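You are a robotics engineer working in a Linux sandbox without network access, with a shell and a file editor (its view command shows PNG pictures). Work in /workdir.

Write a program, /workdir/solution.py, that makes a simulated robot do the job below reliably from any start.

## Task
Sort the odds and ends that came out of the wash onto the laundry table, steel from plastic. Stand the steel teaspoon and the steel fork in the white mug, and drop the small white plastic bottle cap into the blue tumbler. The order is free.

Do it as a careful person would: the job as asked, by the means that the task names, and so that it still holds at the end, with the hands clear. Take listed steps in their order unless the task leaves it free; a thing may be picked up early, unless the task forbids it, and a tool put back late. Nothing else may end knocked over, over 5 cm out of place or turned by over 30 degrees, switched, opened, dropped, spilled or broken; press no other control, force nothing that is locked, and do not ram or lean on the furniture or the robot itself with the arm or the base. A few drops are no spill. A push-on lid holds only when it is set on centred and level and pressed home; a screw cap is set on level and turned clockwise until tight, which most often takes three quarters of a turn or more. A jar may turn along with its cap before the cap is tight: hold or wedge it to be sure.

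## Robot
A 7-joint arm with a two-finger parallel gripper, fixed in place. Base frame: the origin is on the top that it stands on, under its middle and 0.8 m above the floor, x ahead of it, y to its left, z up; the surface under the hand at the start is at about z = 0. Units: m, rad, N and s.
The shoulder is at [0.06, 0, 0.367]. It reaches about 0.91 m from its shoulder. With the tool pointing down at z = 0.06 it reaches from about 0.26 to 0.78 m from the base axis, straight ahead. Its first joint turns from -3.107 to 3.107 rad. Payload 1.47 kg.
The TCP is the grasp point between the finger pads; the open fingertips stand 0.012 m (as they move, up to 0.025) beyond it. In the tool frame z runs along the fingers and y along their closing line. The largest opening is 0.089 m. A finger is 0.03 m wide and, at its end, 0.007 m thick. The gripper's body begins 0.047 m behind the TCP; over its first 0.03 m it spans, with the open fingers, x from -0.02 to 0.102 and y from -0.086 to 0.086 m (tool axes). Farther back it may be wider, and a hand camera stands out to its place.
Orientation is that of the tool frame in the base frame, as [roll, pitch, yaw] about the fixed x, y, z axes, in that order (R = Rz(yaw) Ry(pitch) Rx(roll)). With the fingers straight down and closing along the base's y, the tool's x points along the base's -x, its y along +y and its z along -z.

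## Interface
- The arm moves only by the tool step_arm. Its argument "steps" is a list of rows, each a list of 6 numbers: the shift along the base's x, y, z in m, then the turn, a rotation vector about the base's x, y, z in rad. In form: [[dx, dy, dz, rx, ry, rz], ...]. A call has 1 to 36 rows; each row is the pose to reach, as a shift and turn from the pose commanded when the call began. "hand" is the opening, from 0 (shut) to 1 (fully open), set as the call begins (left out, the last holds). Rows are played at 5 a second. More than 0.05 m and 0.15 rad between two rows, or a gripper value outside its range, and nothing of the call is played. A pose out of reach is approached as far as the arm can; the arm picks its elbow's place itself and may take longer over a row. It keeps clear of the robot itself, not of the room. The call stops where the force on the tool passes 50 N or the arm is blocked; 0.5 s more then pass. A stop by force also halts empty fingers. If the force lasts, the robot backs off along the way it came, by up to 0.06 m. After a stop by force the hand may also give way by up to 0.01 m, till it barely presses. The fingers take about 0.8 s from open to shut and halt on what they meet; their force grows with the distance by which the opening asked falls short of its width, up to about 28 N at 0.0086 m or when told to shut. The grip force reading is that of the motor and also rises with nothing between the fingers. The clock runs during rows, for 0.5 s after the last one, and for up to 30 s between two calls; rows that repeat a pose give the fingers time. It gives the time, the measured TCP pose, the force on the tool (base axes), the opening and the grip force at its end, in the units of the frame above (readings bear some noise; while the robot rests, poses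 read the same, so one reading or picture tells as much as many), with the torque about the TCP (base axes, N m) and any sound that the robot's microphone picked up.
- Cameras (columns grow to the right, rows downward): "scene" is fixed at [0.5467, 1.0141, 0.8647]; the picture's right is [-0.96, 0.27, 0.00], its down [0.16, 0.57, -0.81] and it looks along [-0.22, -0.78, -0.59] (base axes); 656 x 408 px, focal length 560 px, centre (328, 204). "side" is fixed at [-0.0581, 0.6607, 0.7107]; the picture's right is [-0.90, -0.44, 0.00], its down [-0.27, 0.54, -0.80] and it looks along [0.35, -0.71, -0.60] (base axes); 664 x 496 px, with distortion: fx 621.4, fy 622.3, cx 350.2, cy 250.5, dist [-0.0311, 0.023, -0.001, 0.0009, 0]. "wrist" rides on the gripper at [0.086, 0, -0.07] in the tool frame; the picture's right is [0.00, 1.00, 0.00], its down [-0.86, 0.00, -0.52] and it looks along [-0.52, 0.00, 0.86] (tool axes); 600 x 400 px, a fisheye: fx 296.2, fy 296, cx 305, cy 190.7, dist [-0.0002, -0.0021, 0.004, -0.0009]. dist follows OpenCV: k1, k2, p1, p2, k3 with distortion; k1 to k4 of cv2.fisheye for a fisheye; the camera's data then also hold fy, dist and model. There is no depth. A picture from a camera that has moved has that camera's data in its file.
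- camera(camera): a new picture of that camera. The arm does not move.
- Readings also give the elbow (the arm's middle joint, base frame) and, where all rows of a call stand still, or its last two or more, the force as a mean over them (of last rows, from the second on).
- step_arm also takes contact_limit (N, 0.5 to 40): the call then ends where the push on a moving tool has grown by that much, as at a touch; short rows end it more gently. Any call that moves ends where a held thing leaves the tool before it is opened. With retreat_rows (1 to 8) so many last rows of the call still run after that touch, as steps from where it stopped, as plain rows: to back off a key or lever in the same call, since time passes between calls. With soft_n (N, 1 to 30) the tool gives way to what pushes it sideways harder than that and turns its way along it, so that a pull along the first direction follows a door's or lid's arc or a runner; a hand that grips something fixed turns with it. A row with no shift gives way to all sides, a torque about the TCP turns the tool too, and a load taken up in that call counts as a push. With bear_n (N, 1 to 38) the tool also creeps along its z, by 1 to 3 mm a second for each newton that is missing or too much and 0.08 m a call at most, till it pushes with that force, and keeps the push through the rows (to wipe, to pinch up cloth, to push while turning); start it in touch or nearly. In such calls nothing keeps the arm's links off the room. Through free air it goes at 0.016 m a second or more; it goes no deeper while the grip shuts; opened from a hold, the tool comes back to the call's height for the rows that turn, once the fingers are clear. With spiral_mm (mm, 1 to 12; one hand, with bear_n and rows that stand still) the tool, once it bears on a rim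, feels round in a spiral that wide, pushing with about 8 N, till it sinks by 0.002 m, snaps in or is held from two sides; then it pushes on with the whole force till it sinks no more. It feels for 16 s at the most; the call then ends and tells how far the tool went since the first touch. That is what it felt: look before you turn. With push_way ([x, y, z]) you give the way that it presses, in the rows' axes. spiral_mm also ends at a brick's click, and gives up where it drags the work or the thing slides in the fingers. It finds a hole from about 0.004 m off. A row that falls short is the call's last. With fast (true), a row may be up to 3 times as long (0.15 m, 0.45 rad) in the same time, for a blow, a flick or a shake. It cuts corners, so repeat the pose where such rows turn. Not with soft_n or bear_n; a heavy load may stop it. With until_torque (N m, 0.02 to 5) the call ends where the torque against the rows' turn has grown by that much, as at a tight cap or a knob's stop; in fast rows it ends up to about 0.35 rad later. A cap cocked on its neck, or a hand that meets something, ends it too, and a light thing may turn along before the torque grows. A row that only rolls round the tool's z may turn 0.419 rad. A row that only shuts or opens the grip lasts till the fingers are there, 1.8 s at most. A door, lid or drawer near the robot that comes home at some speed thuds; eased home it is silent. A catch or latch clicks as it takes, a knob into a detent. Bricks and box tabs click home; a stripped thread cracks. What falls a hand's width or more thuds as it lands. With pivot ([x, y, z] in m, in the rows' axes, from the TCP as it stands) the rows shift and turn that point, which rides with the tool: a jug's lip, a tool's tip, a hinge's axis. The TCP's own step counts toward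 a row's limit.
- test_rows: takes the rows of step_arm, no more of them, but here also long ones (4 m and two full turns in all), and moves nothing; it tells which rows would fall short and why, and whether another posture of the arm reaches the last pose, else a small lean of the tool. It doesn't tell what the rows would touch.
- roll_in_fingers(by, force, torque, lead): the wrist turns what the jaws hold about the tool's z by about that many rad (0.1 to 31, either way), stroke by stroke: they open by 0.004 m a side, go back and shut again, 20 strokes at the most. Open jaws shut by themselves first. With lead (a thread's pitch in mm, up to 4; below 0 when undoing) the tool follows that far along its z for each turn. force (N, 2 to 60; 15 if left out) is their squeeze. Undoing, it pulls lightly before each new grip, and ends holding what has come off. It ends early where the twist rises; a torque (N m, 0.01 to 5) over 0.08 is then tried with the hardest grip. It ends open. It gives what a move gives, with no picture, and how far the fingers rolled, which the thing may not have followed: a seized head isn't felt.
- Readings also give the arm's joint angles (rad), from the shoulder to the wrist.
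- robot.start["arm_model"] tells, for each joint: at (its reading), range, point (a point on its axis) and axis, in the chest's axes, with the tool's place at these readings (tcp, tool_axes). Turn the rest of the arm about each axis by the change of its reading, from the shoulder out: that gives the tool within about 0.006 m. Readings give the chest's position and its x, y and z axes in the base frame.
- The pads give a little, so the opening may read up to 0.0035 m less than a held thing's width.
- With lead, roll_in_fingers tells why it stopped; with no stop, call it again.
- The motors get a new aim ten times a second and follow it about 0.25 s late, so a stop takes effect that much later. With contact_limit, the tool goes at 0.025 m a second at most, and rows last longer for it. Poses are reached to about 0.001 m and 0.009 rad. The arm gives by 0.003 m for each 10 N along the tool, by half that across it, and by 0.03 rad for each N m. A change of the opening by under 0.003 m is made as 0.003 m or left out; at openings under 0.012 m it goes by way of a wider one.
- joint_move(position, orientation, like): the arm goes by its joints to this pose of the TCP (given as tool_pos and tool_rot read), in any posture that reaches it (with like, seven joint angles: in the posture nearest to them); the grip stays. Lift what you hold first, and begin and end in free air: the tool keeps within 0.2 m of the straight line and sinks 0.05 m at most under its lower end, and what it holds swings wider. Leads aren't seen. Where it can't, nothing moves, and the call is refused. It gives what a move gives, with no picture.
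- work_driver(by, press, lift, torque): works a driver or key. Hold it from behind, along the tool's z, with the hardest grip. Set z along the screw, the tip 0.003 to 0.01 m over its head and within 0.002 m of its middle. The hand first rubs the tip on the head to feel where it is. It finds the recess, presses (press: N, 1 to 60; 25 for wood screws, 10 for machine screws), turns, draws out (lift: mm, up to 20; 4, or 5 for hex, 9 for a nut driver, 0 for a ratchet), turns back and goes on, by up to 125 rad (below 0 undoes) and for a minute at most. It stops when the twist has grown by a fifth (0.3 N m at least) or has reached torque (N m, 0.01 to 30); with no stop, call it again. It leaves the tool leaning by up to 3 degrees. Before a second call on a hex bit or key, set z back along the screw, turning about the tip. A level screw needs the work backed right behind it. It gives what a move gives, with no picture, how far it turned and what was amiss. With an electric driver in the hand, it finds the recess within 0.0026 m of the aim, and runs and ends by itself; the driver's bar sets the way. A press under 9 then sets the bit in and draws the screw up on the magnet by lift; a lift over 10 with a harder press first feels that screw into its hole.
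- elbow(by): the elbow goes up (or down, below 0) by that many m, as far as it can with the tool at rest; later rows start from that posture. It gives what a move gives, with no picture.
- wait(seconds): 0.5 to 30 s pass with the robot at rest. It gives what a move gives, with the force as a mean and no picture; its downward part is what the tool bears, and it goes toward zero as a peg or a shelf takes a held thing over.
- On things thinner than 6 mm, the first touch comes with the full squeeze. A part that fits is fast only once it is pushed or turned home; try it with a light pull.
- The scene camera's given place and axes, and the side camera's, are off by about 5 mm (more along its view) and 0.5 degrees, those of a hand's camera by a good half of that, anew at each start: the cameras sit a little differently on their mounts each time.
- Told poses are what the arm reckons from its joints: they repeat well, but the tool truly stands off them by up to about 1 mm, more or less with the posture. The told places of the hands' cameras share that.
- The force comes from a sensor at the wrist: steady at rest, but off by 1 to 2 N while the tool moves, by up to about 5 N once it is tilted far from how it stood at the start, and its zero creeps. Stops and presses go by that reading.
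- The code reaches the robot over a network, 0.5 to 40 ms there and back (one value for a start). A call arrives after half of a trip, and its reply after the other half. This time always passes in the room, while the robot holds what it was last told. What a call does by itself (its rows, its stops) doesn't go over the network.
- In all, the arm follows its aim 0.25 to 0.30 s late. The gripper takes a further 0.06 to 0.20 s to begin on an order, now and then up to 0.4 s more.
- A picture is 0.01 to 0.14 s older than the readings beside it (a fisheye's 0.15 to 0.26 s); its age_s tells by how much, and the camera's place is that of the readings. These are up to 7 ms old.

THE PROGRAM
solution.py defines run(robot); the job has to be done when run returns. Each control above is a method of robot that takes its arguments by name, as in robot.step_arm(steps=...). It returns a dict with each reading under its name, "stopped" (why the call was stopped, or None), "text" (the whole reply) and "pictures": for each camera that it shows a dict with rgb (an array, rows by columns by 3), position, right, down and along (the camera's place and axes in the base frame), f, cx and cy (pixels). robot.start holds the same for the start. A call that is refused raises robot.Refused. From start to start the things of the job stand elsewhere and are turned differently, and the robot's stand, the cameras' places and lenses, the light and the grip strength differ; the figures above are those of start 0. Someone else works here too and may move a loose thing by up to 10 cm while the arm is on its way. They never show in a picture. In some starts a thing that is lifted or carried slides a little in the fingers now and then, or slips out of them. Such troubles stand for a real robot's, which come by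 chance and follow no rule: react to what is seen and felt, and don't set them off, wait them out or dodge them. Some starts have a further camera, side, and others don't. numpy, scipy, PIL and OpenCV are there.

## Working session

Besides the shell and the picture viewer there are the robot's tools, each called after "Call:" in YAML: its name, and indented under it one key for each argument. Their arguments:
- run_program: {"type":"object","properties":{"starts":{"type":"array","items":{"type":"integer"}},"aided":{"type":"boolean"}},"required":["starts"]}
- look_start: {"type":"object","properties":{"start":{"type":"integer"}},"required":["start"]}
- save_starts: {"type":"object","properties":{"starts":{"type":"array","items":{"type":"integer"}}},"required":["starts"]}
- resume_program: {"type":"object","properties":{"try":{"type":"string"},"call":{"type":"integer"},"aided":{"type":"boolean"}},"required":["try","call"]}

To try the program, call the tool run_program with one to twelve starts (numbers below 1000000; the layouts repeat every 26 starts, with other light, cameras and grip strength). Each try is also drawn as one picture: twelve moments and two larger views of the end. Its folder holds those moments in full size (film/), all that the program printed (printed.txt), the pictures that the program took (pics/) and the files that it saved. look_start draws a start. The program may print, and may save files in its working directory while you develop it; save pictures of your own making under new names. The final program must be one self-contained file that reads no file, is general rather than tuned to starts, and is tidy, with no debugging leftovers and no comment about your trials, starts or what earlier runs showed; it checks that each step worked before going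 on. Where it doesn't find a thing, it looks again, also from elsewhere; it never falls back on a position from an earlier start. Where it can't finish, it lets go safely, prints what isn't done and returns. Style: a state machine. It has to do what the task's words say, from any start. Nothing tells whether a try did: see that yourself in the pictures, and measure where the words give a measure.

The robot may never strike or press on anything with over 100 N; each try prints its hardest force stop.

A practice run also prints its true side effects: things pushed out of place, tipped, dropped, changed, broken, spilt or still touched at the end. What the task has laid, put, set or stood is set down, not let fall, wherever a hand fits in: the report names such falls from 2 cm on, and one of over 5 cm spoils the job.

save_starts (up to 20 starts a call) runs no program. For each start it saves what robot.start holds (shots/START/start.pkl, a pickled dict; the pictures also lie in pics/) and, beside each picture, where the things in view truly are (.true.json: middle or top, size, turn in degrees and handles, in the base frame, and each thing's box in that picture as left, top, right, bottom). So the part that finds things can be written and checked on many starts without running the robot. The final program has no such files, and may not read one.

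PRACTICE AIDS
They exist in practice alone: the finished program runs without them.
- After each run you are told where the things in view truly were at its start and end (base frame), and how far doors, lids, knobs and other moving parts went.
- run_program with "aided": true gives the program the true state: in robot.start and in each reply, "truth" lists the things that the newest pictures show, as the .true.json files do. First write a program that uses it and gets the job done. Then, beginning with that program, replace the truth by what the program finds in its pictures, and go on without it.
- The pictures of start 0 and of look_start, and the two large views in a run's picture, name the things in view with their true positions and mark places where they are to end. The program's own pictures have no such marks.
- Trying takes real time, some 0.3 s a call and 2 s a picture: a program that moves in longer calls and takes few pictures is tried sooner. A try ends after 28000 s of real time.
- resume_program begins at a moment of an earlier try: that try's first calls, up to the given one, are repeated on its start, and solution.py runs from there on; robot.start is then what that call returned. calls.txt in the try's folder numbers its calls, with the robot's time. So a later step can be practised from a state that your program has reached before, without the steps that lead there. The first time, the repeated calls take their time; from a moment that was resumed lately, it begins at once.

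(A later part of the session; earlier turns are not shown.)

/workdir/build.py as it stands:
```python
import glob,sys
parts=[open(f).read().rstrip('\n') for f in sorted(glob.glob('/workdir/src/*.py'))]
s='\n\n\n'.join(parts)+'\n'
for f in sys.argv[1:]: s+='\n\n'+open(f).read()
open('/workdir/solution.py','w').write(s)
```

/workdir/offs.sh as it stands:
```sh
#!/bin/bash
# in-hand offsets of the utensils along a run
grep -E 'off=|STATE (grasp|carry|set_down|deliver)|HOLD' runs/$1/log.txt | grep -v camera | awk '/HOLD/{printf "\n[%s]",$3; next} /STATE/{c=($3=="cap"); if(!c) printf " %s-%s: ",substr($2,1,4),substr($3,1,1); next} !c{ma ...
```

```bash
cd /workdir && python build.py devlog.py
head -c 600 runs/039_start2008/calls.txt; ls runs/039_start2008/pics | head -5; cat src/a_arm.py
for r in 020_start8 020_start10 039_start2002 025_start19 039_start2007; do echo == $r; ./offs.sh $r 900; done
```

```text
1 6.0 s joint_move
2 7.5 s joint_move
3 9.2 s joint_move
4 11.7 s joint_move
5 13.5 s joint_move
6 14.5 s wait
7 14.5 s camera
8 17.5 s joint_move
9 19.1 s joint_move
10 20.6 s joint_move
11 21.6 s wait
12 21.6 s camera
13 24.4 s joint_move
14 25.4 s wait
15 25.4 s camera
16 27.9 s joint_move
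17 29.7 s joint_move
18 30.7 s wait
19 30.7 s camera
20 32.8 s step_arm
21 35.3 s joint_move
22 37.0 s joint_move
23 38.8 s joint_move
24 39.8 s wait
25 39.8 s camera
26 45.6 s step_arm
27 47.2 s step_arm
28 48.8 s step_arm
29 51.2 s step_arm
30 53.1 s joint_move
31 54.4 s joint_move
32 55.6 s joint_move
000_scene.json
000_scene.png
000_side.json
000_side.png
000_wrist.json
# ---------------------------------------------------------------- the arm

UP = np.array([0.0, 0.0, 1.0])


def unit(v):
    v = np.asarray(v, float)
    return v / np.linalg.norm(v, axis=-1, keepdims=True)


def heading(angle):
    """Level unit vector(s) at this angle from the base's x."""
    return np.stack([np.cos(angle), np.sin(angle), np.zeros_like(angle)], -1)


def turn(axis, angle):
    return Rotation.from_rotvec(np.asarray(axis, float) * angle).as_matrix()


def pose(position, axes):
    T = np.eye(4)
    T[:3, :3], T[:3, 3] = axes, position
    return T


def shifted(T, by):
    return pose(T[:3, 3] + by, T[:3, :3])


def apply(T, points):
    return points @ np.swapaxes(T[..., :3, :3], -1, -2) + (T[:3, 3] if T.ndim == 2 else T[..., None, :3, 3])


def tool_axes(z, y):
    return np.column_stack([np.cross(y, z), y, z])


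# Balls that cover the links, as (link, x, y, z, radius) with all joints at zero; x, y, z from the shoulder.
LINK_BALLS = np.array([
    (1, 0, 0.075, 0, 0.055), (1, 0, 0.075, 0.05, 0.055), (1, 0, 0.06, 0.105, 0.055),
    (1, 0, 0, 0.11, 0.055), (1, 0, 0, 0.17, 0.052),
    (2, 0.005, 0, 0.23, 0.052), (2, 0.052, 0.005, 0.293, 0.055),
    (3, 0.052, -0.065, 0.293, 0.052), (3, 0.02, -0.06, 0.345, 0.048), (3, -0.015, -0.04, 0.39, 0.048),
    (3, -0.025, 0, 0.42, 0.046), (3, -0.025, 0, 0.465, 0.044),
    (4, -0.025, -0.005, 0.51, 0.044), (4, -0.025, -0.04, 0.55, 0.042), (4, -0.025, -0.06, 0.595, 0.042),
    (4, -0.025, -0.06, 0.636, 0.044),
    (5, -0.025, 0.005, 0.636, 0.048), (5, -0.063, 0, 0.645, 0.048), (5, -0.101, 0, 0.64, 0.048),
    (5, -0.101, 0, 0.68, 0.044), (5, -0.101, 0, 0.72, 0.044)])

# Balls that cover the gripper's body, its camera and the block across from that, in the tool's frame.
BODY_BALLS = np.array(
    [(0, y, z, r) for y in (-0.018, 0.018) for z, r in ((-0.125, 0.038), (-0.098, 0.037))]
    + [(0, y, -0.074, 0.027) for y in (-0.032, 0, 0.032)]
    + [(-0.037, y, z, 0.022) for y in (-0.01, 0.01) for z in (-0.09, -0.115)]
    + [(0.088, y, -0.08, 0.021) for y in (-0.008, 0.008)] + [(0.055, 0, -0.105, 0.016)]
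    + [(0, y, -0.15, 0.013) for y in (-0.04, 0.04)])

MAX_OPENING = 0.089


def finger_reach(opening):
    """How far the fingertips stand beyond the TCP; they swing back as the jaws open."""
    return np.interp(opening, [0, 0.011, 0.022, 0.031, 0.044, 0.062, 0.075, 0.089],
                     [0.0244, 0.0251, 0.0254, 0.025, 0.0238, 0.0208, 0.0172, 0.012])


@lru_cache
def hand_balls(opening):
    """Balls that cover the whole gripper at this opening, in the tool's frame."""
    half, tip = opening / 2, finger_reach(opening)
    rows = []
    for side in (-1, 1):
        rows += [(x, side * (half + 0.0035), tip - 0.0035, 0.0035) for x in (-0.0115, 0, 0.0115)]
        rows += [(x, side * (half + 0.005), tip - back, 0.005) for x in (-0.01, 0.01) for back in (0.013, 0.023)]
        rows += [(x, side * (half + 0.007), tip - back, 0.008) for x in (-0.008, 0.008) for back in (0.035, 0.048)]
        rows += [(0, side * (half + 0.012), tip - 0.06, 0.016), (0, side * (half + 0.026), tip - 0.08, 0.017)]
    return np.vstack([rows, BODY_BALLS])


def lowest(T, opening, load=None):
    """The height of the lowest point of the hand and of its load, at one tool pose or many."""
    balls = hand_balls(opening) if load is None else np.vstack([hand_balls(opening), load])
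    return (apply(T, balls[:, :3])[..., 2] - balls[:, 3]).min(-1)


class Arm:
    """Forward and inverse kinematics for many postures at once."""

    def __init__(self, start):
        model, chest = start["arm_model"], np.array(start["chest position"])
        points, axes = np.array(model["point"]) + chest, unit(model["axis"])
        tool = pose(np.array(model["tcp"]) + chest,
                    Rotation.from_matrix(np.array(model["tool_axes"]).T).as_matrix())
        for i, angle in enumerate(model["at"]):
            R = turn(axes[i], -angle)
            back = pose(points[i] - R @ points[i], R)
            points[i + 1:], axes[i + 1:], tool = apply(back, points[i + 1:]), axes[i + 1:] @ R.T, back @ tool
        self.points, self.axes, self.tool, self.shoulder = points, axes, tool, points[0]
        self.low, self.high = (np.array(model["range"]) + [JOINT_MARGIN, -JOINT_MARGIN]).T
        self.cross = np.array([np.cross(np.eye(3), a) for a in axes])

    def frames(self, q):
        """The motion of each link from the zero posture: (postures, 7, 4, 4)."""
        q = np.atleast_2d(q)[..., None, None]
        R = np.eye(3) + np.sin(q) * self.cross + (1 - np.cos(q)) * (self.cross @ self.cross)
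        F = np.zeros((len(q), 7, 4, 4))
        F[..., :3, :3], F[..., 3, 3] = R, 1
        F[..., :3, 3] = self.points - np.einsum("nkij,kj->nki", R, self.points)
        for i in range(1, 7):
            F[:, i] = F[:, i - 1] @ F[:, i]
        return F

    def tool_pose(self, q):
        return self.frames(q)[:, 6] @ self.tool

    def link_balls(self, F):
        links = F[:, LINK_BALLS[:, 0].astype(int)]
        return np.einsum("nkij,kj->nki", links[..., :3, :3], LINK_BALLS[:, 1:4] + self.shoulder) + links[..., :3, 3]

    def solve(self, goals, q, steps=40):
        """Joint angles for the tool poses goals, by least change from q. Returns them and which ones fit."""
        q = np.clip(np.array(q, float), self.low, self.high)
        for step in range(steps + 1):
            F = self.frames(q)
            T = F[:, 6] @ self.tool
            spin = Rotation.from_matrix(goals[:, :3, :3] @ np.swapaxes(T[:, :3, :3], 1, 2)).as_rotvec()
            error = np.hstack([goals[:, :3, 3] - T[:, :3, 3], 0.2 * spin])
            size = np.linalg.norm(error, axis=1)
            if step == steps or size.max() < 1e-5:
                return q, size < 3e-4
            axes = np.einsum("nkij,kj->nki", F[..., :3, :3], self.axes)
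            points = np.einsum("nkij,kj->nki", F[..., :3, :3], self.points) + F[..., :3, 3]
            J = np.concatenate([np.cross(axes, T[:, None, :3, 3] - points), 0.2 * axes], 2)
            damping = (1e-6 + 0.05 * size ** 2)[:, None, None] * np.eye(6)
            change = (J @ np.linalg.solve(np.swapaxes(J, 1, 2) @ J + damping, error[..., None]))[..., 0]
            change *= np.minimum(1, 0.4 / (np.abs(change).max(1, keepdims=True) + 1e-9))
            q = np.clip(q + change, self.low, self.high)
== 020_start8

[0B] gras-t: 61(z14 -0,-0)  carr-t: 62(z15 0,0) 63(z17 -0,0) 64(z19 0,-0) 65(z22 -0,-0) 66(z23 0,-0) 67(z23 -0,-0)  deli-t: 74(z13 1,2) 75(z13 8,26)LEFT 
[10A] gras-f: 99(z14 -0,-0)  carr-f: 100(z17 1,4) 101(z21 1,5) 102(z25 1,10) 103(z27 2,15) 104(z28 2,15)  deli-f: 111(z18 2,14) 112(z16 2,14)T 113(z16 3,16) 

== 020_start10

[-15B] gras-t: 66(z14 1,-1)  set_-t: 67(z15 1,-0) 68(z15 1,-1) 69(z4 1,-1) 70(z3 1,-1)T 71(z3 1,-0) 
[0B] gras-t: 93(z14 2,-0)  carr-t: 94(z19 62,143)LEFTthud 
[-15B] gras-t: 115(z15 2,0)  set_-t: 116(z15 1,0) 117(z15 2,-0) 118(z4 2,0) 119(z3 2,-0)T 120(z3 2,-0) 
[10B] gras-t: 144(z14 -54,110)LEFT 
[0A] gras-f: 163(z14 1,-0)  carr-f: 164(z19 1,4) 165(z27 1,4) 166(z29 1,4)  deli-f: 173(z19 1,4) 174(z17 2,4)T 175(z17 -9,21) 
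[0B] gras-t: 196(z14 2,3)  carr-t: 197(z17 2,3) 198(z22 2,3) 199(z21 3,3) 200(z21 3,3) 201(z21 3,5) 202(z22 3,6) 203(z23 3,5)  deli-t: 210(z13 3,2) 211(z12 3,2)T 212(z12 9,19) 

== 039_start2002

[0A] gras-f: 67(z14 1,-0)  carr-f: 68(z20 1,6) 69(z27 2,10) 70(z26 2,9) 71(z24 2,10)  deli-f: 78(z15 1,14) 79(z14 2,14)T 86(z14 -1,16) 
[-15B] gras-t: 113(z14 -1,0)  set_-t: 114(z17 -0,-0) 115(z15 0,0) 116(z4 3,14)LEFT 
[0B] gras-t: 144(z7 1,46)LEFT 
[0B] gras-t: 171(z14 0,-1)  carr-t: 172(z16 0,-1) 173(z18 0,-1) 174(z21 -0,-0) 175(z22 -0,-0) 176(z23 -0,-1) 177(z23 -0,-0) 178(z22 -0,-0)  deli-t: 185(z12 1,2) 186(z10 2,1)T 193(z10 5,6) 

== 025_start19

[0A] gras-f: 67(z12 1,93)LEFT 
[0A] gras-f: 90(z14 -0,0)  carr-f: 91(z17 0,0) 92(z29 0,3) 93(z29 -0,3) 94(z28 0,3)  deli-f: 101(z18 -0,4) 102(z17 0,3)T 103(z17 -9,9) 
[0B] gras-t: 126(z14 1,-1)  carr-t: 127(z20 0,0) 128(z22 0,0) 129(z28 137,95)LEFT 

== 039_start2007

[0B] gras-f: 68(z14 0,4)  carr-f: 69(z15 -1,4) 70(z17 -0,4) 71(z20 0,4) 72(z24 40,57)LEFTthud 
[0A] gras-f: 96(z14 0,0)  carr-f: 97(z19 0,-0) 98(z27 -170,119)LEFTthud 
[0B] gras-f: 132(z14 -1,-0)  carr-f: 133(z24 -0,0) 134(z23 -0,1) 135(z24 -0,-0) 136(z26 -0,-0) 137(z30 -1,1) 138(z28 -1,-0)  deli-f: 145(z19 -1,0) 146(z17 -1,-0)T 153(z17 8,18) 
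[-10A] gras-t: 181(z14 1,0)  carr-t: 182(z18 0,0) 183(z24 1,0) 184(z25 -58,178)LEFT 
[20B] gras-t: 210(z14 1,0)  carr-t: 211(z21 1,-0) 212(z22 0,3) 213(z24 1,2) 214(z25 1,3) 215(z25 0,3) 216(z24 1,3)  deli-t: 223(z14 2,-2) 224(z12 2,-3)T 231(z12 2,4) 
```

```bash
cd /workdir; ls; wc -l src/*.py
```

```text
build.py
carve.py
cp.py
dev.py
devlog.py
e1.py
ed.py
edge.py
idle.py
lib.py
offs.sh
old
ov.py
p1.py
pics
probe.py
probe2.py
probe3.py
runs
sh.sh
shots
solution.py
src
start0
t1.py
t10.py
t11.py
t12.py
t13.py
t14.py
t15.py
t16.py
t17.py
t17.txt
t17s.sh
t18.py
t19.py
t2.py
t20.py
t21.py
t22.py
t23.py
t24.py
t25.py
t26.py
t27.py
t28.py
t29.py
t3.py
t30.py
t31.py
t32.py
t33.py
t34.py
t35.py
t36.py
t37.py
t38.py
t39.py
t4.py
t40.py
t5.py
t6.py
t7.py
t8.py
t9.py
tab.py
wall.py
walls.pkl
    37 src/0_head.py
   137 src/a_arm.py
   256 src/b_room.py
   174 src/c_things.py
   512 src/d_vision.py
   110 src/dd_eyes.py
   276 src/e_plans.py
    90 src/f_body.py
   434 src/g_job.py
  2026 total
```

```bash
cd /workdir; cat src/0_head.py src/a_arm.py src/b_room.py
```

```text
"""Stand the teaspoon and the fork in the white mug, and drop the bottle cap into the blue tumbler."""

import warnings
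from collections import Counter
from contextlib import suppress
from dataclasses import dataclass, replace
from enum import Enum, auto
from functools import lru_cache, partial
from itertools import islice, product

import cv2
import numpy as np
from scipy.ndimage import distance_transform_edt
from scipy.optimize import least_squares
from scipy.sparse.csgraph import dijkstra
from scipy.spatial.transform import Rotation

warnings.filterwarnings("ignore", "Gimbal lock")        # the angles given with this warning are still right

GOALS = {"cap": "tumbler", "fork": "mug", "teaspoon": "mug"}
VESSELS = ("tumbler", "mug")

PLATE = ((-0.14, -0.125, 0.072), (0.14, 0.218, 0.1))    # the plate that the arm stands on
FOOT_RADIUS = 0.116                                     # of the disc under that plate
STAND_MARGIN = 0.008
JOINT_MARGIN = 0.1
JOINT_WEIGHT = np.array([1.5, 1.5, 1.2, 1.2, 0.8, 0.8, 0.5])
TABLE_DEPTH = 0.55
TABLE_SPAN = (-0.3, 0.85)
GRID_CELL, GRID_REACH = 0.01, 90                        # the map of the table: cell size, cells to each side
TRAVEL_HEIGHT = 0.115                                   # hand and load stay above this between places
WOOD_TINT = np.array([0.22, -0.48])                     # log colour ratios of the table top in white light
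MOUNT_SPREAD = np.repeat([0.003, 0.005], 3)             # how far the hand's camera may sit off its told place and axes
TRAY_HEIGHT = 0.035
MUG_FLOOR = 0.006
PINCH_OPENING = 0.033
CAP_OPENING = 0.054
# ---------------------------------------------------------------- the arm

UP = np.array([0.0, 0.0, 1.0])


def unit(v):
    v = np.asarray(v, float)
    return v / np.linalg.norm(v, axis=-1, keepdims=True)


def heading(angle):
    """Level unit vector(s) at this angle from the base's x."""
    return np.stack([np.cos(angle), np.sin(angle), np.zeros_like(angle)], -1)


def turn(axis, angle):
    return Rotation.from_rotvec(np.asarray(axis, float) * angle).as_matrix()


def pose(position, axes):
    T = np.eye(4)
    T[:3, :3], T[:3, 3] = axes, position
    return T


def shifted(T, by):
    return pose(T[:3, 3] + by, T[:3, :3])


def apply(T, points):
    return points @ np.swapaxes(T[..., :3, :3], -1, -2) + (T[:3, 3] if T.ndim == 2 else T[..., None, :3, 3])


def tool_axes(z, y):
    return np.column_stack([np.cross(y, z), y, z])


# Balls that cover the links, as (link, x, y, z, radius) with all joints at zero; x, y, z from the shoulder.
LINK_BALLS = np.array([
    (1, 0, 0.075, 0, 0.055), (1, 0, 0.075, 0.05, 0.055), (1, 0, 0.06, 0.105, 0.055),
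    (1, 0, 0, 0.11, 0.055), (1, 0, 0, 0.17, 0.052),
    (2, 0.005, 0, 0.23, 0.052), (2, 0.052, 0.005, 0.293, 0.055),
    (3, 0.052, -0.065, 0.293, 0.052), (3, 0.02, -0.06, 0.345, 0.048), (3, -0.015, -0.04, 0.39, 0.048),
    (3, -0.025, 0, 0.42, 0.046), (3, -0.025, 0, 0.465, 0.044),
    (4, -0.025, -0.005, 0.51, 0.044), (4, -0.025, -0.04, 0.55, 0.042), (4, -0.025, -0.06, 0.595, 0.042),
    (4, -0.025, -0.06, 0.636, 0.044),
    (5, -0.025, 0.005, 0.636, 0.048), (5, -0.063, 0, 0.645, 0.048), (5, -0.101, 0, 0.64, 0.048),
    (5, -0.101, 0, 0.68, 0.044), (5, -0.101, 0, 0.72, 0.044)])

# Balls that cover the gripper's body, its camera and the block across from that, in the tool's frame.
BODY_BALLS = np.array(
    [(0, y, z, r) for y in (-0.018, 0.018) for z, r in ((-0.125, 0.038), (-0.098, 0.037))]
    + [(0, y, -0.074, 0.027) for y in (-0.032, 0, 0.032)]
    + [(-0.037, y, z, 0.022) for y in (-0.01, 0.01) for z in (-0.09, -0.115)]
    + [(0.088, y, -0.08, 0.021) for y in (-0.008, 0.008)] + [(0.055, 0, -0.105, 0.016)]
    + [(0, y, -0.15, 0.013) for y in (-0.04, 0.04)])

MAX_OPENING = 0.089


def finger_reach(opening):
    """How far the fingertips stand beyond the TCP; they swing back as the jaws open."""
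    return np.interp(opening, [0, 0.011, 0.022, 0.031, 0.044, 0.062, 0.075, 0.089],
                     [0.0244, 0.0251, 0.0254, 0.025, 0.0238, 0.0208, 0.0172, 0.012])


@lru_cache
def hand_balls(opening):
    """Balls that cover the whole gripper at this opening, in the tool's frame."""
    half, tip = opening / 2, finger_reach(opening)
    rows = []
    for side in (-1, 1):
        rows += [(x, side * (half + 0.0035), tip - 0.0035, 0.0035) for x in (-0.0115, 0, 0.0115)]
        rows += [(x, side * (half + 0.005), tip - back, 0.005) for x in (-0.01, 0.01) for back in (0.013, 0.023)]
        rows += [(x, side * (half + 0.007), tip - back, 0.008) for x in (-0.008, 0.008) for back in (0.035, 0.048)]
        rows += [(0, side * (half + 0.012), tip - 0.06, 0.016), (0, side * (half + 0.026), tip - 0.08, 0.017)]
    return np.vstack([rows, BODY_BALLS])


def lowest(T, opening, load=None):
    """The height of the lowest point of the hand and of its load, at one tool pose or many."""
    balls = hand_balls(opening) if load is None else np.vstack([hand_balls(opening), load])
    return (apply(T, balls[:, :3])[..., 2] - balls[:, 3]).min(-1)


class Arm:
    """Forward and inverse kinematics for many postures at once."""

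    def __init__(self, start):
        model, chest = start["arm_model"], np.array(start["chest position"])
        points, axes = np.array(model["point"]) + chest, unit(model["axis"])
        tool = pose(np.array(model["tcp"]) + chest,
                    Rotation.from_matrix(np.array(model["tool_axes"]).T).as_matrix())
        for i, angle in enumerate(model["at"]):
            R = turn(axes[i], -angle)
            back = pose(points[i] - R @ points[i], R)
            points[i + 1:], axes[i + 1:], tool = apply(back, points[i + 1:]), axes[i + 1:] @ R.T, back @ tool
        self.points, self.axes, self.tool, self.shoulder = points, axes, tool, points[0]
        self.low, self.high = (np.array(model["range"]) + [JOINT_MARGIN, -JOINT_MARGIN]).T
        self.cross = np.array([np.cross(np.eye(3), a) for a in axes])

    def frames(self, q):
        """The motion of each link from the zero posture: (postures, 7, 4, 4)."""
        q = np.atleast_2d(q)[..., None, None]
        R = np.eye(3) + np.sin(q) * self.cross + (1 - np.cos(q)) * (self.cross @ self.cross)
        F = np.zeros((len(q), 7, 4, 4))
        F[..., :3, :3], F[..., 3, 3] = R, 1
        F[..., :3, 3] = self.points - np.einsum("nkij,kj->nki", R, self.points)
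        for i in range(1, 7):
            F[:, i] = F[:, i - 1] @ F[:, i]
        return F

    def tool_pose(self, q):
        return self.frames(q)[:, 6] @ self.tool

    def link_balls(self, F):
        links = F[:, LINK_BALLS[:, 0].astype(int)]
        return np.einsum("nkij,kj->nki", links[..., :3, :3], LINK_BALLS[:, 1:4] + self.shoulder) + links[..., :3, 3]

    def solve(self, goals, q, steps=40):
        """Joint angles for the tool poses goals, by least change from q. Returns them and which ones fit."""
        q = np.clip(np.array(q, float), self.low, self.high)
        for step in range(steps + 1):
            F = self.frames(q)
            T = F[:, 6] @ self.tool
            spin = Rotation.from_matrix(goals[:, :3, :3] @ np.swapaxes(T[:, :3, :3], 1, 2)).as_rotvec()
            error = np.hstack([goals[:, :3, 3] - T[:, :3, 3], 0.2 * spin])
            size = np.linalg.norm(error, axis=1)
            if step == steps or size.max() < 1e-5:
                return q, size < 3e-4
            axes = np.einsum("nkij,kj->nki", F[..., :3, :3], self.axes)
            points = np.einsum("nkij,kj->nki", F[..., :3, :3], self.points) + F[..., :3, 3]
            J = np.concatenate([np.cross(axes, T[:, None, :3, 3] - points), 0.2 * axes], 2)
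            damping = (1e-6 + 0.05 * size ** 2)[:, None, None] * np.eye(6)
            change = (J @ np.linalg.solve(np.swapaxes(J, 1, 2) @ J + damping, error[..., None]))[..., 0]
            change *= np.minimum(1, 0.4 / (np.abs(change).max(1, keepdims=True) + 1e-9))
            q = np.clip(q + change, self.low, self.high)
# ---------------------------------------------------------------- the room, and ways through it

def box_gap(P, low, high):
    """Signed distance of points from an axis-parallel box."""
    d = np.maximum(np.asarray(low) - P, P - np.asarray(high))
    return np.linalg.norm(np.maximum(d, 0), axis=-1) + np.minimum(d.max(-1), 0)


def post_gap(P, xy, radius, top, bore=None):
    """Signed distance of points from an upright cylinder on the table, or with a bore from a tube."""
    r = np.hypot(P[..., 0] - xy[0], P[..., 1] - xy[1])
    out, over = r - radius if bore is None else np.maximum(r - radius, bore - r), P[..., 2] - top
    return np.hypot(np.maximum(out, 0), np.maximum(over, 0)) + np.minimum(np.maximum(out, over), 0)


def rod_gap(P, a, b, radius):
    along = np.clip((P - a) @ (b - a) / ((b - a) @ (b - a)), 0, 1)
    return np.linalg.norm(P - a - along[..., None] * (b - a), axis=-1) - radius


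def stand_gap(P):
    """Distance from the robot's own stand: plate, foot, column and camera pole."""
    return np.minimum.reduce([
        box_gap(P, *PLATE), post_gap(P, (0, 0), 0.1, 0.1), post_gap(P, (0.06, 0), 0.064, 0.115),
        post_gap(P, (0.06, 0), 0.052, 0.42), post_gap(P, (-0.1, 0.17), 0.035, 0.9),
        np.linalg.norm(P - (-0.06, 0.17, 0.74), axis=-1) - 0.1])


class Room:
    """What is known of the table and of the things on it. Table axes: u along the wall, v toward it."""

    def __init__(self, wall_angle, wall_distance):
        self.set_wall(wall_angle, wall_distance)
        self.tray = None
        self.things = {}
        self.standing = {}        # the utensils in the mug, from its middle
        self.wood = np.zeros((2 * GRID_REACH,) * 2, bool)     # where bare table has been seen, over the base's x and y

    def set_wall(self, angle, distance):
        self.angle, self.wall = angle, distance
        self.axes = np.array([heading(angle + np.pi / 2), heading(angle), UP])

    @property
    def in_mug(self):
        mug = self.things.get("mug")
        return [utensil.shifted(mug.grip_spot) for utensil in self.standing.values()] if mug else []

    def to_base(self, u, v, z=0.0):
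        return np.stack(np.broadcast_arrays(u, v, z), -1) @ self.axes

    def on_table(self, P, margin=0.0):
        """Whether points lie over the open table top, by this margin."""
        Q = P @ self.axes.T
        ok = ((Q[..., 1] < self.wall - margin) & (Q[..., 1] > self.wall - TABLE_DEPTH + margin)
              & (Q[..., 0] > TABLE_SPAN[0]) & (Q[..., 0] < TABLE_SPAN[1])
              & (np.hypot(P[..., 0], P[..., 1]) > FOOT_RADIUS + margin))
        if self.tray is not None:
            ok &= box_gap(Q * (1, 1, 0), *self.tray) > margin
        return ok

    def wood_gap(self, P):
        """How far points lie, seen from above, inside the open wooden part of the table."""
        cells = (P[..., :2] / GRID_CELL + GRID_REACH).round().astype(int).clip(0, 2 * GRID_REACH - 1)
        return self.wood_depth[cells[..., 0], cells[..., 1]]

    def add_wood(self, shows_wood):
        """Widens the known wooden part by the table points for which shows_wood holds."""
        P = np.stack(np.mgrid[-GRID_REACH:GRID_REACH, -GRID_REACH:GRID_REACH, :1], -1)[:, :, 0] * GRID_CELL
        self.wood |= shows_wood(P)
        for thing in self.things.values():
            self.wood |= thing.gap(P) < 0.01
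        wood = cv2.morphologyEx(self.wood.astype(np.uint8), cv2.MORPH_CLOSE, np.ones((5, 5))) > 0
        wood &= self.on_table(P) & (box_gap(P + PLATE[0][2] * UP, *PLATE) > 0)
        self.wood_depth = (distance_transform_edt(wood) - distance_transform_edt(~wood)) * GRID_CELL

    def landing_gap(self, P, skip=()):
        """How far points lie, seen from above, from places where a falling thing would do harm or be lost."""
        vessels = [self.things[name] for name in VESSELS if name in self.things and name not in skip]
        return np.minimum.reduce([self.wood_gap(P)] + [vessel.gap(P * (1, 1, 0)) for vessel in vessels])

    def furniture_gap(self, P):
        Q = P @ self.axes.T
        gaps = [self.wall - Q[..., 1], box_gap(Q, (-2, self.wall - 0.025, 0.325), (2, 2, 0.36)),
                box_gap(Q, (TABLE_SPAN[1], -0.3, -1), (2, 2, 0.2))]
        return np.minimum.reduce(gaps if self.tray is None else gaps + [box_gap(Q, *self.tray)])

    def things_gap(self, P, skip=()):
        """Distance from the loose things. One that is to be entered is named in skip with "in " before it."""
        gap = np.full(P.shape[:-1], 1.0)
        for name, thing in self.things.items():
            if name not in skip:
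                gap = np.minimum(gap, thing.gap(P, hollow="in " + name in skip))
        for utensil in self.in_mug:
            gap = np.minimum(gap, utensil.handle_gap(P) - (0 if "in mug" in skip else 0.015))
        return gap

    def gap(self, P, skip=()):
        return np.minimum.reduce([self.furniture_gap(P), stand_gap(P), self.things_gap(P, skip)])


class Planner:
    """Finds postures and joint paths that keep clear of the room and of the robot itself."""

    def __init__(self, arm, room):
        self.arm, self.room, self.random = arm, room, np.random.default_rng(0)
        self.whim = 0.0           # how much chance has a say, so that a new try differs from a failed one

    def hand_gap(self, T, opening, load=None, skip=(), berth=0.0):
        """Room to spare round the hand at the tool poses T. load: the balls of what it holds, given this berth."""
        balls = hand_balls(opening)
        P, radius, body = apply(T, balls[:, :3]), balls[:, 3], balls[:, 3] > 0.01
        gap = np.minimum.reduce([
            self.room.furniture_gap(P) - np.where(body, 0.010, 0.004), stand_gap(P) - STAND_MARGIN,
            self.room.things_gap(P, skip) - np.where(body, 0.008, 0.003), P[..., 2] - np.where(body, 0.006, -0.03)])
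        gap = (gap - radius).min(-1)
        if load is not None:
            gap = np.minimum(gap, (self.room.gap(apply(T, load[:, :3]), skip) - load[:, 3] - berth).min(-1))
        return gap

    def link_gap(self, F, opening):
        """Room to spare round the arm's links, and between them and the hand."""
        P, radius, link = self.arm.link_balls(F), LINK_BALLS[:, 4], LINK_BALLS[:, 0]
        room = np.minimum.reduce([self.room.furniture_gap(P), self.room.things_gap(P), P[..., 2]])
        room -= np.where(link >= 5, 0.015, 0.035)
        room[:, link >= 2] = np.minimum(room[:, link >= 2], stand_gap(P[:, link >= 2]) - STAND_MARGIN)
        hand = hand_balls(opening)
        hand = hand[hand[:, 3] > 0.0075]
        far = np.concatenate([P[:, link >= 4], apply(F[:, 6] @ self.arm.tool, hand[:, :3])], 1)
        far_radius = np.r_[radius[link >= 4], hand[:, 3]]
        near = link <= 2
        between = np.linalg.norm(far[:, :, None] - P[:, None, near], axis=-1) - far_radius[:, None] - radius[near]
        wrist = (link == 3) | (link == 4)
        folded = (np.linalg.norm(far[:, -len(hand):, None] - P[:, None, wrist], axis=-1)
                  - hand[:, 3, None] - radius[wrist])
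        return np.minimum.reduce([(room - radius).min(1), between.min((1, 2)) - 0.005, folded.min((1, 2)) - 0.005])

    def travel_gaps(self, q, opening, load, landing):
        """Each kind of room to spare that a posture on the way must have: (postures, kinds)."""
        F = self.arm.frames(q)
        T = F[:, 6] @ self.arm.tool
        gaps = [self.link_gap(F, opening), self.hand_gap(T, opening, load, berth=0.012),
                lowest(T, opening, load) - TRAVEL_HEIGHT,
                (self.arm.link_balls(F)[..., 2] - LINK_BALLS[:, 4]).min(1) - TRAVEL_HEIGHT]
        if load is not None:
            middle = apply(T, load[:, :3]).mean(1)
            gaps += [0.32 - middle[:, 2], middle @ self.room.axes[1] - self.room.wall + TABLE_DEPTH - 0.05]
            if landing:
                gaps += [0.3 * (0.23 - middle[:, 2]), 0.3 * (landing(middle) - 0.06)]
        return np.stack(gaps, 1)

    def seeds(self, goals):
        """A random posture with the elbow up, turned toward each goal."""
        n, wrist = len(goals), goals[:, :3, 3] - 0.25 * goals[:, :3, 2] - self.arm.shoulder
        spread = self.random.uniform(-1, 1, (n, 7))
        q = np.array([0, 0.2, 0, 2.3, 0, 0.7, 0]) + spread * (0.7, 0.6, 0.9, 0.5, 2.8, 1.0, 0)
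        q[:, 4] *= self.random.choice([0.3, 1.0], n)
        q[:, 0] += np.arctan2(wrist[:, 1], wrist[:, 0]) - 0.7 * q[:, 2]
        R = np.swapaxes(self.arm.tool_pose(q)[:, :3, :3], 1, 2) @ goals[:, :3, :3]
        q[:, 6] = np.arctan2(R[:, 1, 0] - R[:, 0, 1], R[:, 0, 0] + R[:, 1, 1])
        return q

    def options(self, lines, costs, near, opening, load=None, skip=(), tries=16, batch=60):
        """Ways to run one of these lines, each a row of tool poses from free air to the work; cheap ones first.

        Yields the index of the line, the postures along it and its cost."""
        if not len(lines):
            return
        lines = np.asarray(lines)
        spare = self.hand_gap(lines, opening, load, skip).min(1)
        costs = 60 * np.maximum(0, 0.012 - spare) + costs + self.whim * self.random.random(len(lines))
        clear = [i for i in np.argsort(costs) if spare[i] > 0]
        for first in range(0, min(len(clear), 8 * batch), batch):
            index = np.repeat(clear[first:first + batch], tries)
            seeds = self.seeds(lines[index, -1])
            seeds[::tries] = near
            path, ok, spare = self.follow(lines[index], seeds, opening)
            index, path, spare = index[ok], path[ok], spare[ok]
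            slack = np.minimum(path - self.arm.low, self.arm.high - path).min((1, 2), initial=1)
            cost = (costs[index] + 25 * np.maximum(0, 0.03 - spare) + 2 * np.maximum(0, 0.25 - slack)
                    + (0.12 if load is None else 0.25) * np.linalg.norm(path[:, 0] - near, axis=1)
                    + 0.4 * np.abs(path[:, 0] - path[:, -1]).max(1) + np.abs(path[:, -1, [2, 4]]) @ (0.15, 0.08))
            order = np.argsort(cost)
            for i in order[np.sort(np.unique(index[order], return_index=True)[1])]:
                yield index[i], path[i], cost[i]

    def follow(self, lines, seeds, opening):
        """The postures along each line, solved from its end backward; which lines work; their links' spare room."""
        path = np.repeat(seeds[:, None], lines.shape[1] + 1, 1)
        ok, spare = np.ones(len(lines), bool), np.ones(len(lines))
        for step in reversed(range(lines.shape[1])):
            if ok.any():
                last = step == lines.shape[1] - 1
                q, fits = self.arm.solve(lines[ok, step], path[ok, step + 1], 40 if last else 8)
                path[ok, step] = q
                spare[ok] = np.minimum(spare[ok], self.link_gap(self.arm.frames(q), opening))
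                ok[ok] = fits & (spare[ok] > 0) & (last | (np.abs(q - path[ok, step + 1]).max(1) < 0.45))
        return path[:, :-1], ok, spare

    def route(self, a, b, opening, load=None, landing=None, rounds=60):
        """Postures that lead from a to b, over the loose things, or None. Two trees grow toward each other.

        With landing, a measure like Room.landing_gap, the load keeps low and over the open table."""
        ends = np.array([a, b])
        tight = self.travel_gaps(ends, opening, load, landing)

        def advance(start, goal):
            """The share of each straight joint path that is free."""
            count = (np.abs(goal - start).max(1) / 0.04).astype(int) + 1
            which = np.repeat(np.arange(len(count)), count)
            share = np.concatenate([np.arange(1, n + 1) / n for n in count])
            q = start[which] + share[:, None] * (goal - start)[which]
            # An end that lies in a tight place may be left, with more room step by step.
            need = (tight + 0.03 * np.linalg.norm(q[:, None] - ends, axis=-1, keepdims=True)).min(1)
            blocked = (self.travel_gaps(q, opening, load, landing) < np.minimum(0, need) - 0.002).any(1)
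            free = np.ones(len(count))
            np.minimum.at(free, which[blocked], share[blocked] - 1 / count[which[blocked]])
            return free

        def nearest(tree, q):
            return np.linalg.norm((q[:, None] - [branch[-1] for branch in tree]) * JOINT_WEIGHT, axis=-1).argmin(1)

        def shorten(path):
            """The cheapest chain of free straight pieces through points of the path."""
            q = np.vstack([np.linspace(p, n, 3, endpoint=False) for p, n in zip(path, path[1:])] + [path[-1]])
            i, j = np.triu_indices(len(q), 1)
            length = np.zeros((len(q), len(q)))
            length[i, j] = ((np.linalg.norm((q[i] - q[j]) * JOINT_WEIGHT, axis=1) + 0.3)
                            * ((j == i + 1) | (advance(q[i], q[j]) == 1)))
            before, chain = dijkstra(length, indices=0, return_predecessors=True)[1], [len(q) - 1]
            while before[chain[0]] > 0:
                chain.insert(0, before[chain[0]])
            return q[chain]

        if advance(ends[:1], ends[1:])[0] == 1:
            return ends[1:]
        trees = [[[a]], [[b]]]
        for attempt in range(rounds):
            own, other = trees[attempt % 2], trees[1 - attempt % 2]
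            aim = a + self.random.uniform(0, 1, (16, 1)) * (b - a)
            aim += self.random.normal(0, 0.3 + 0.02 * attempt, (16, 7))
            roots = [own[i] for i in nearest(own, aim)]
            start = np.array([root[-1] for root in roots])
            aim = np.clip(start + unit(aim - start) * 0.8, self.arm.low, self.arm.high)
            new = [root + [p + 0.8 * share * (n - p)]
                   for root, p, n, share in zip(roots, start, aim, advance(start, aim)) if share > 0.15]
            if not new:
                continue
            own += new
            tips = np.array([branch[-1] for branch in new])
            partners = [other[i] for i in nearest(other, tips)]
            shares = advance(tips, np.array([branch[-1] for branch in partners]))
            paths = [np.array(mine + theirs[::-1]) for mine, theirs, share in zip(new, partners, shares) if share == 1]
            if paths:
                path = min(paths, key=lambda p: np.linalg.norm(np.diff(p, axis=0) * JOINT_WEIGHT, axis=1).sum())
                return shorten(path[::-1] if attempt % 2 else path)
        return None
```

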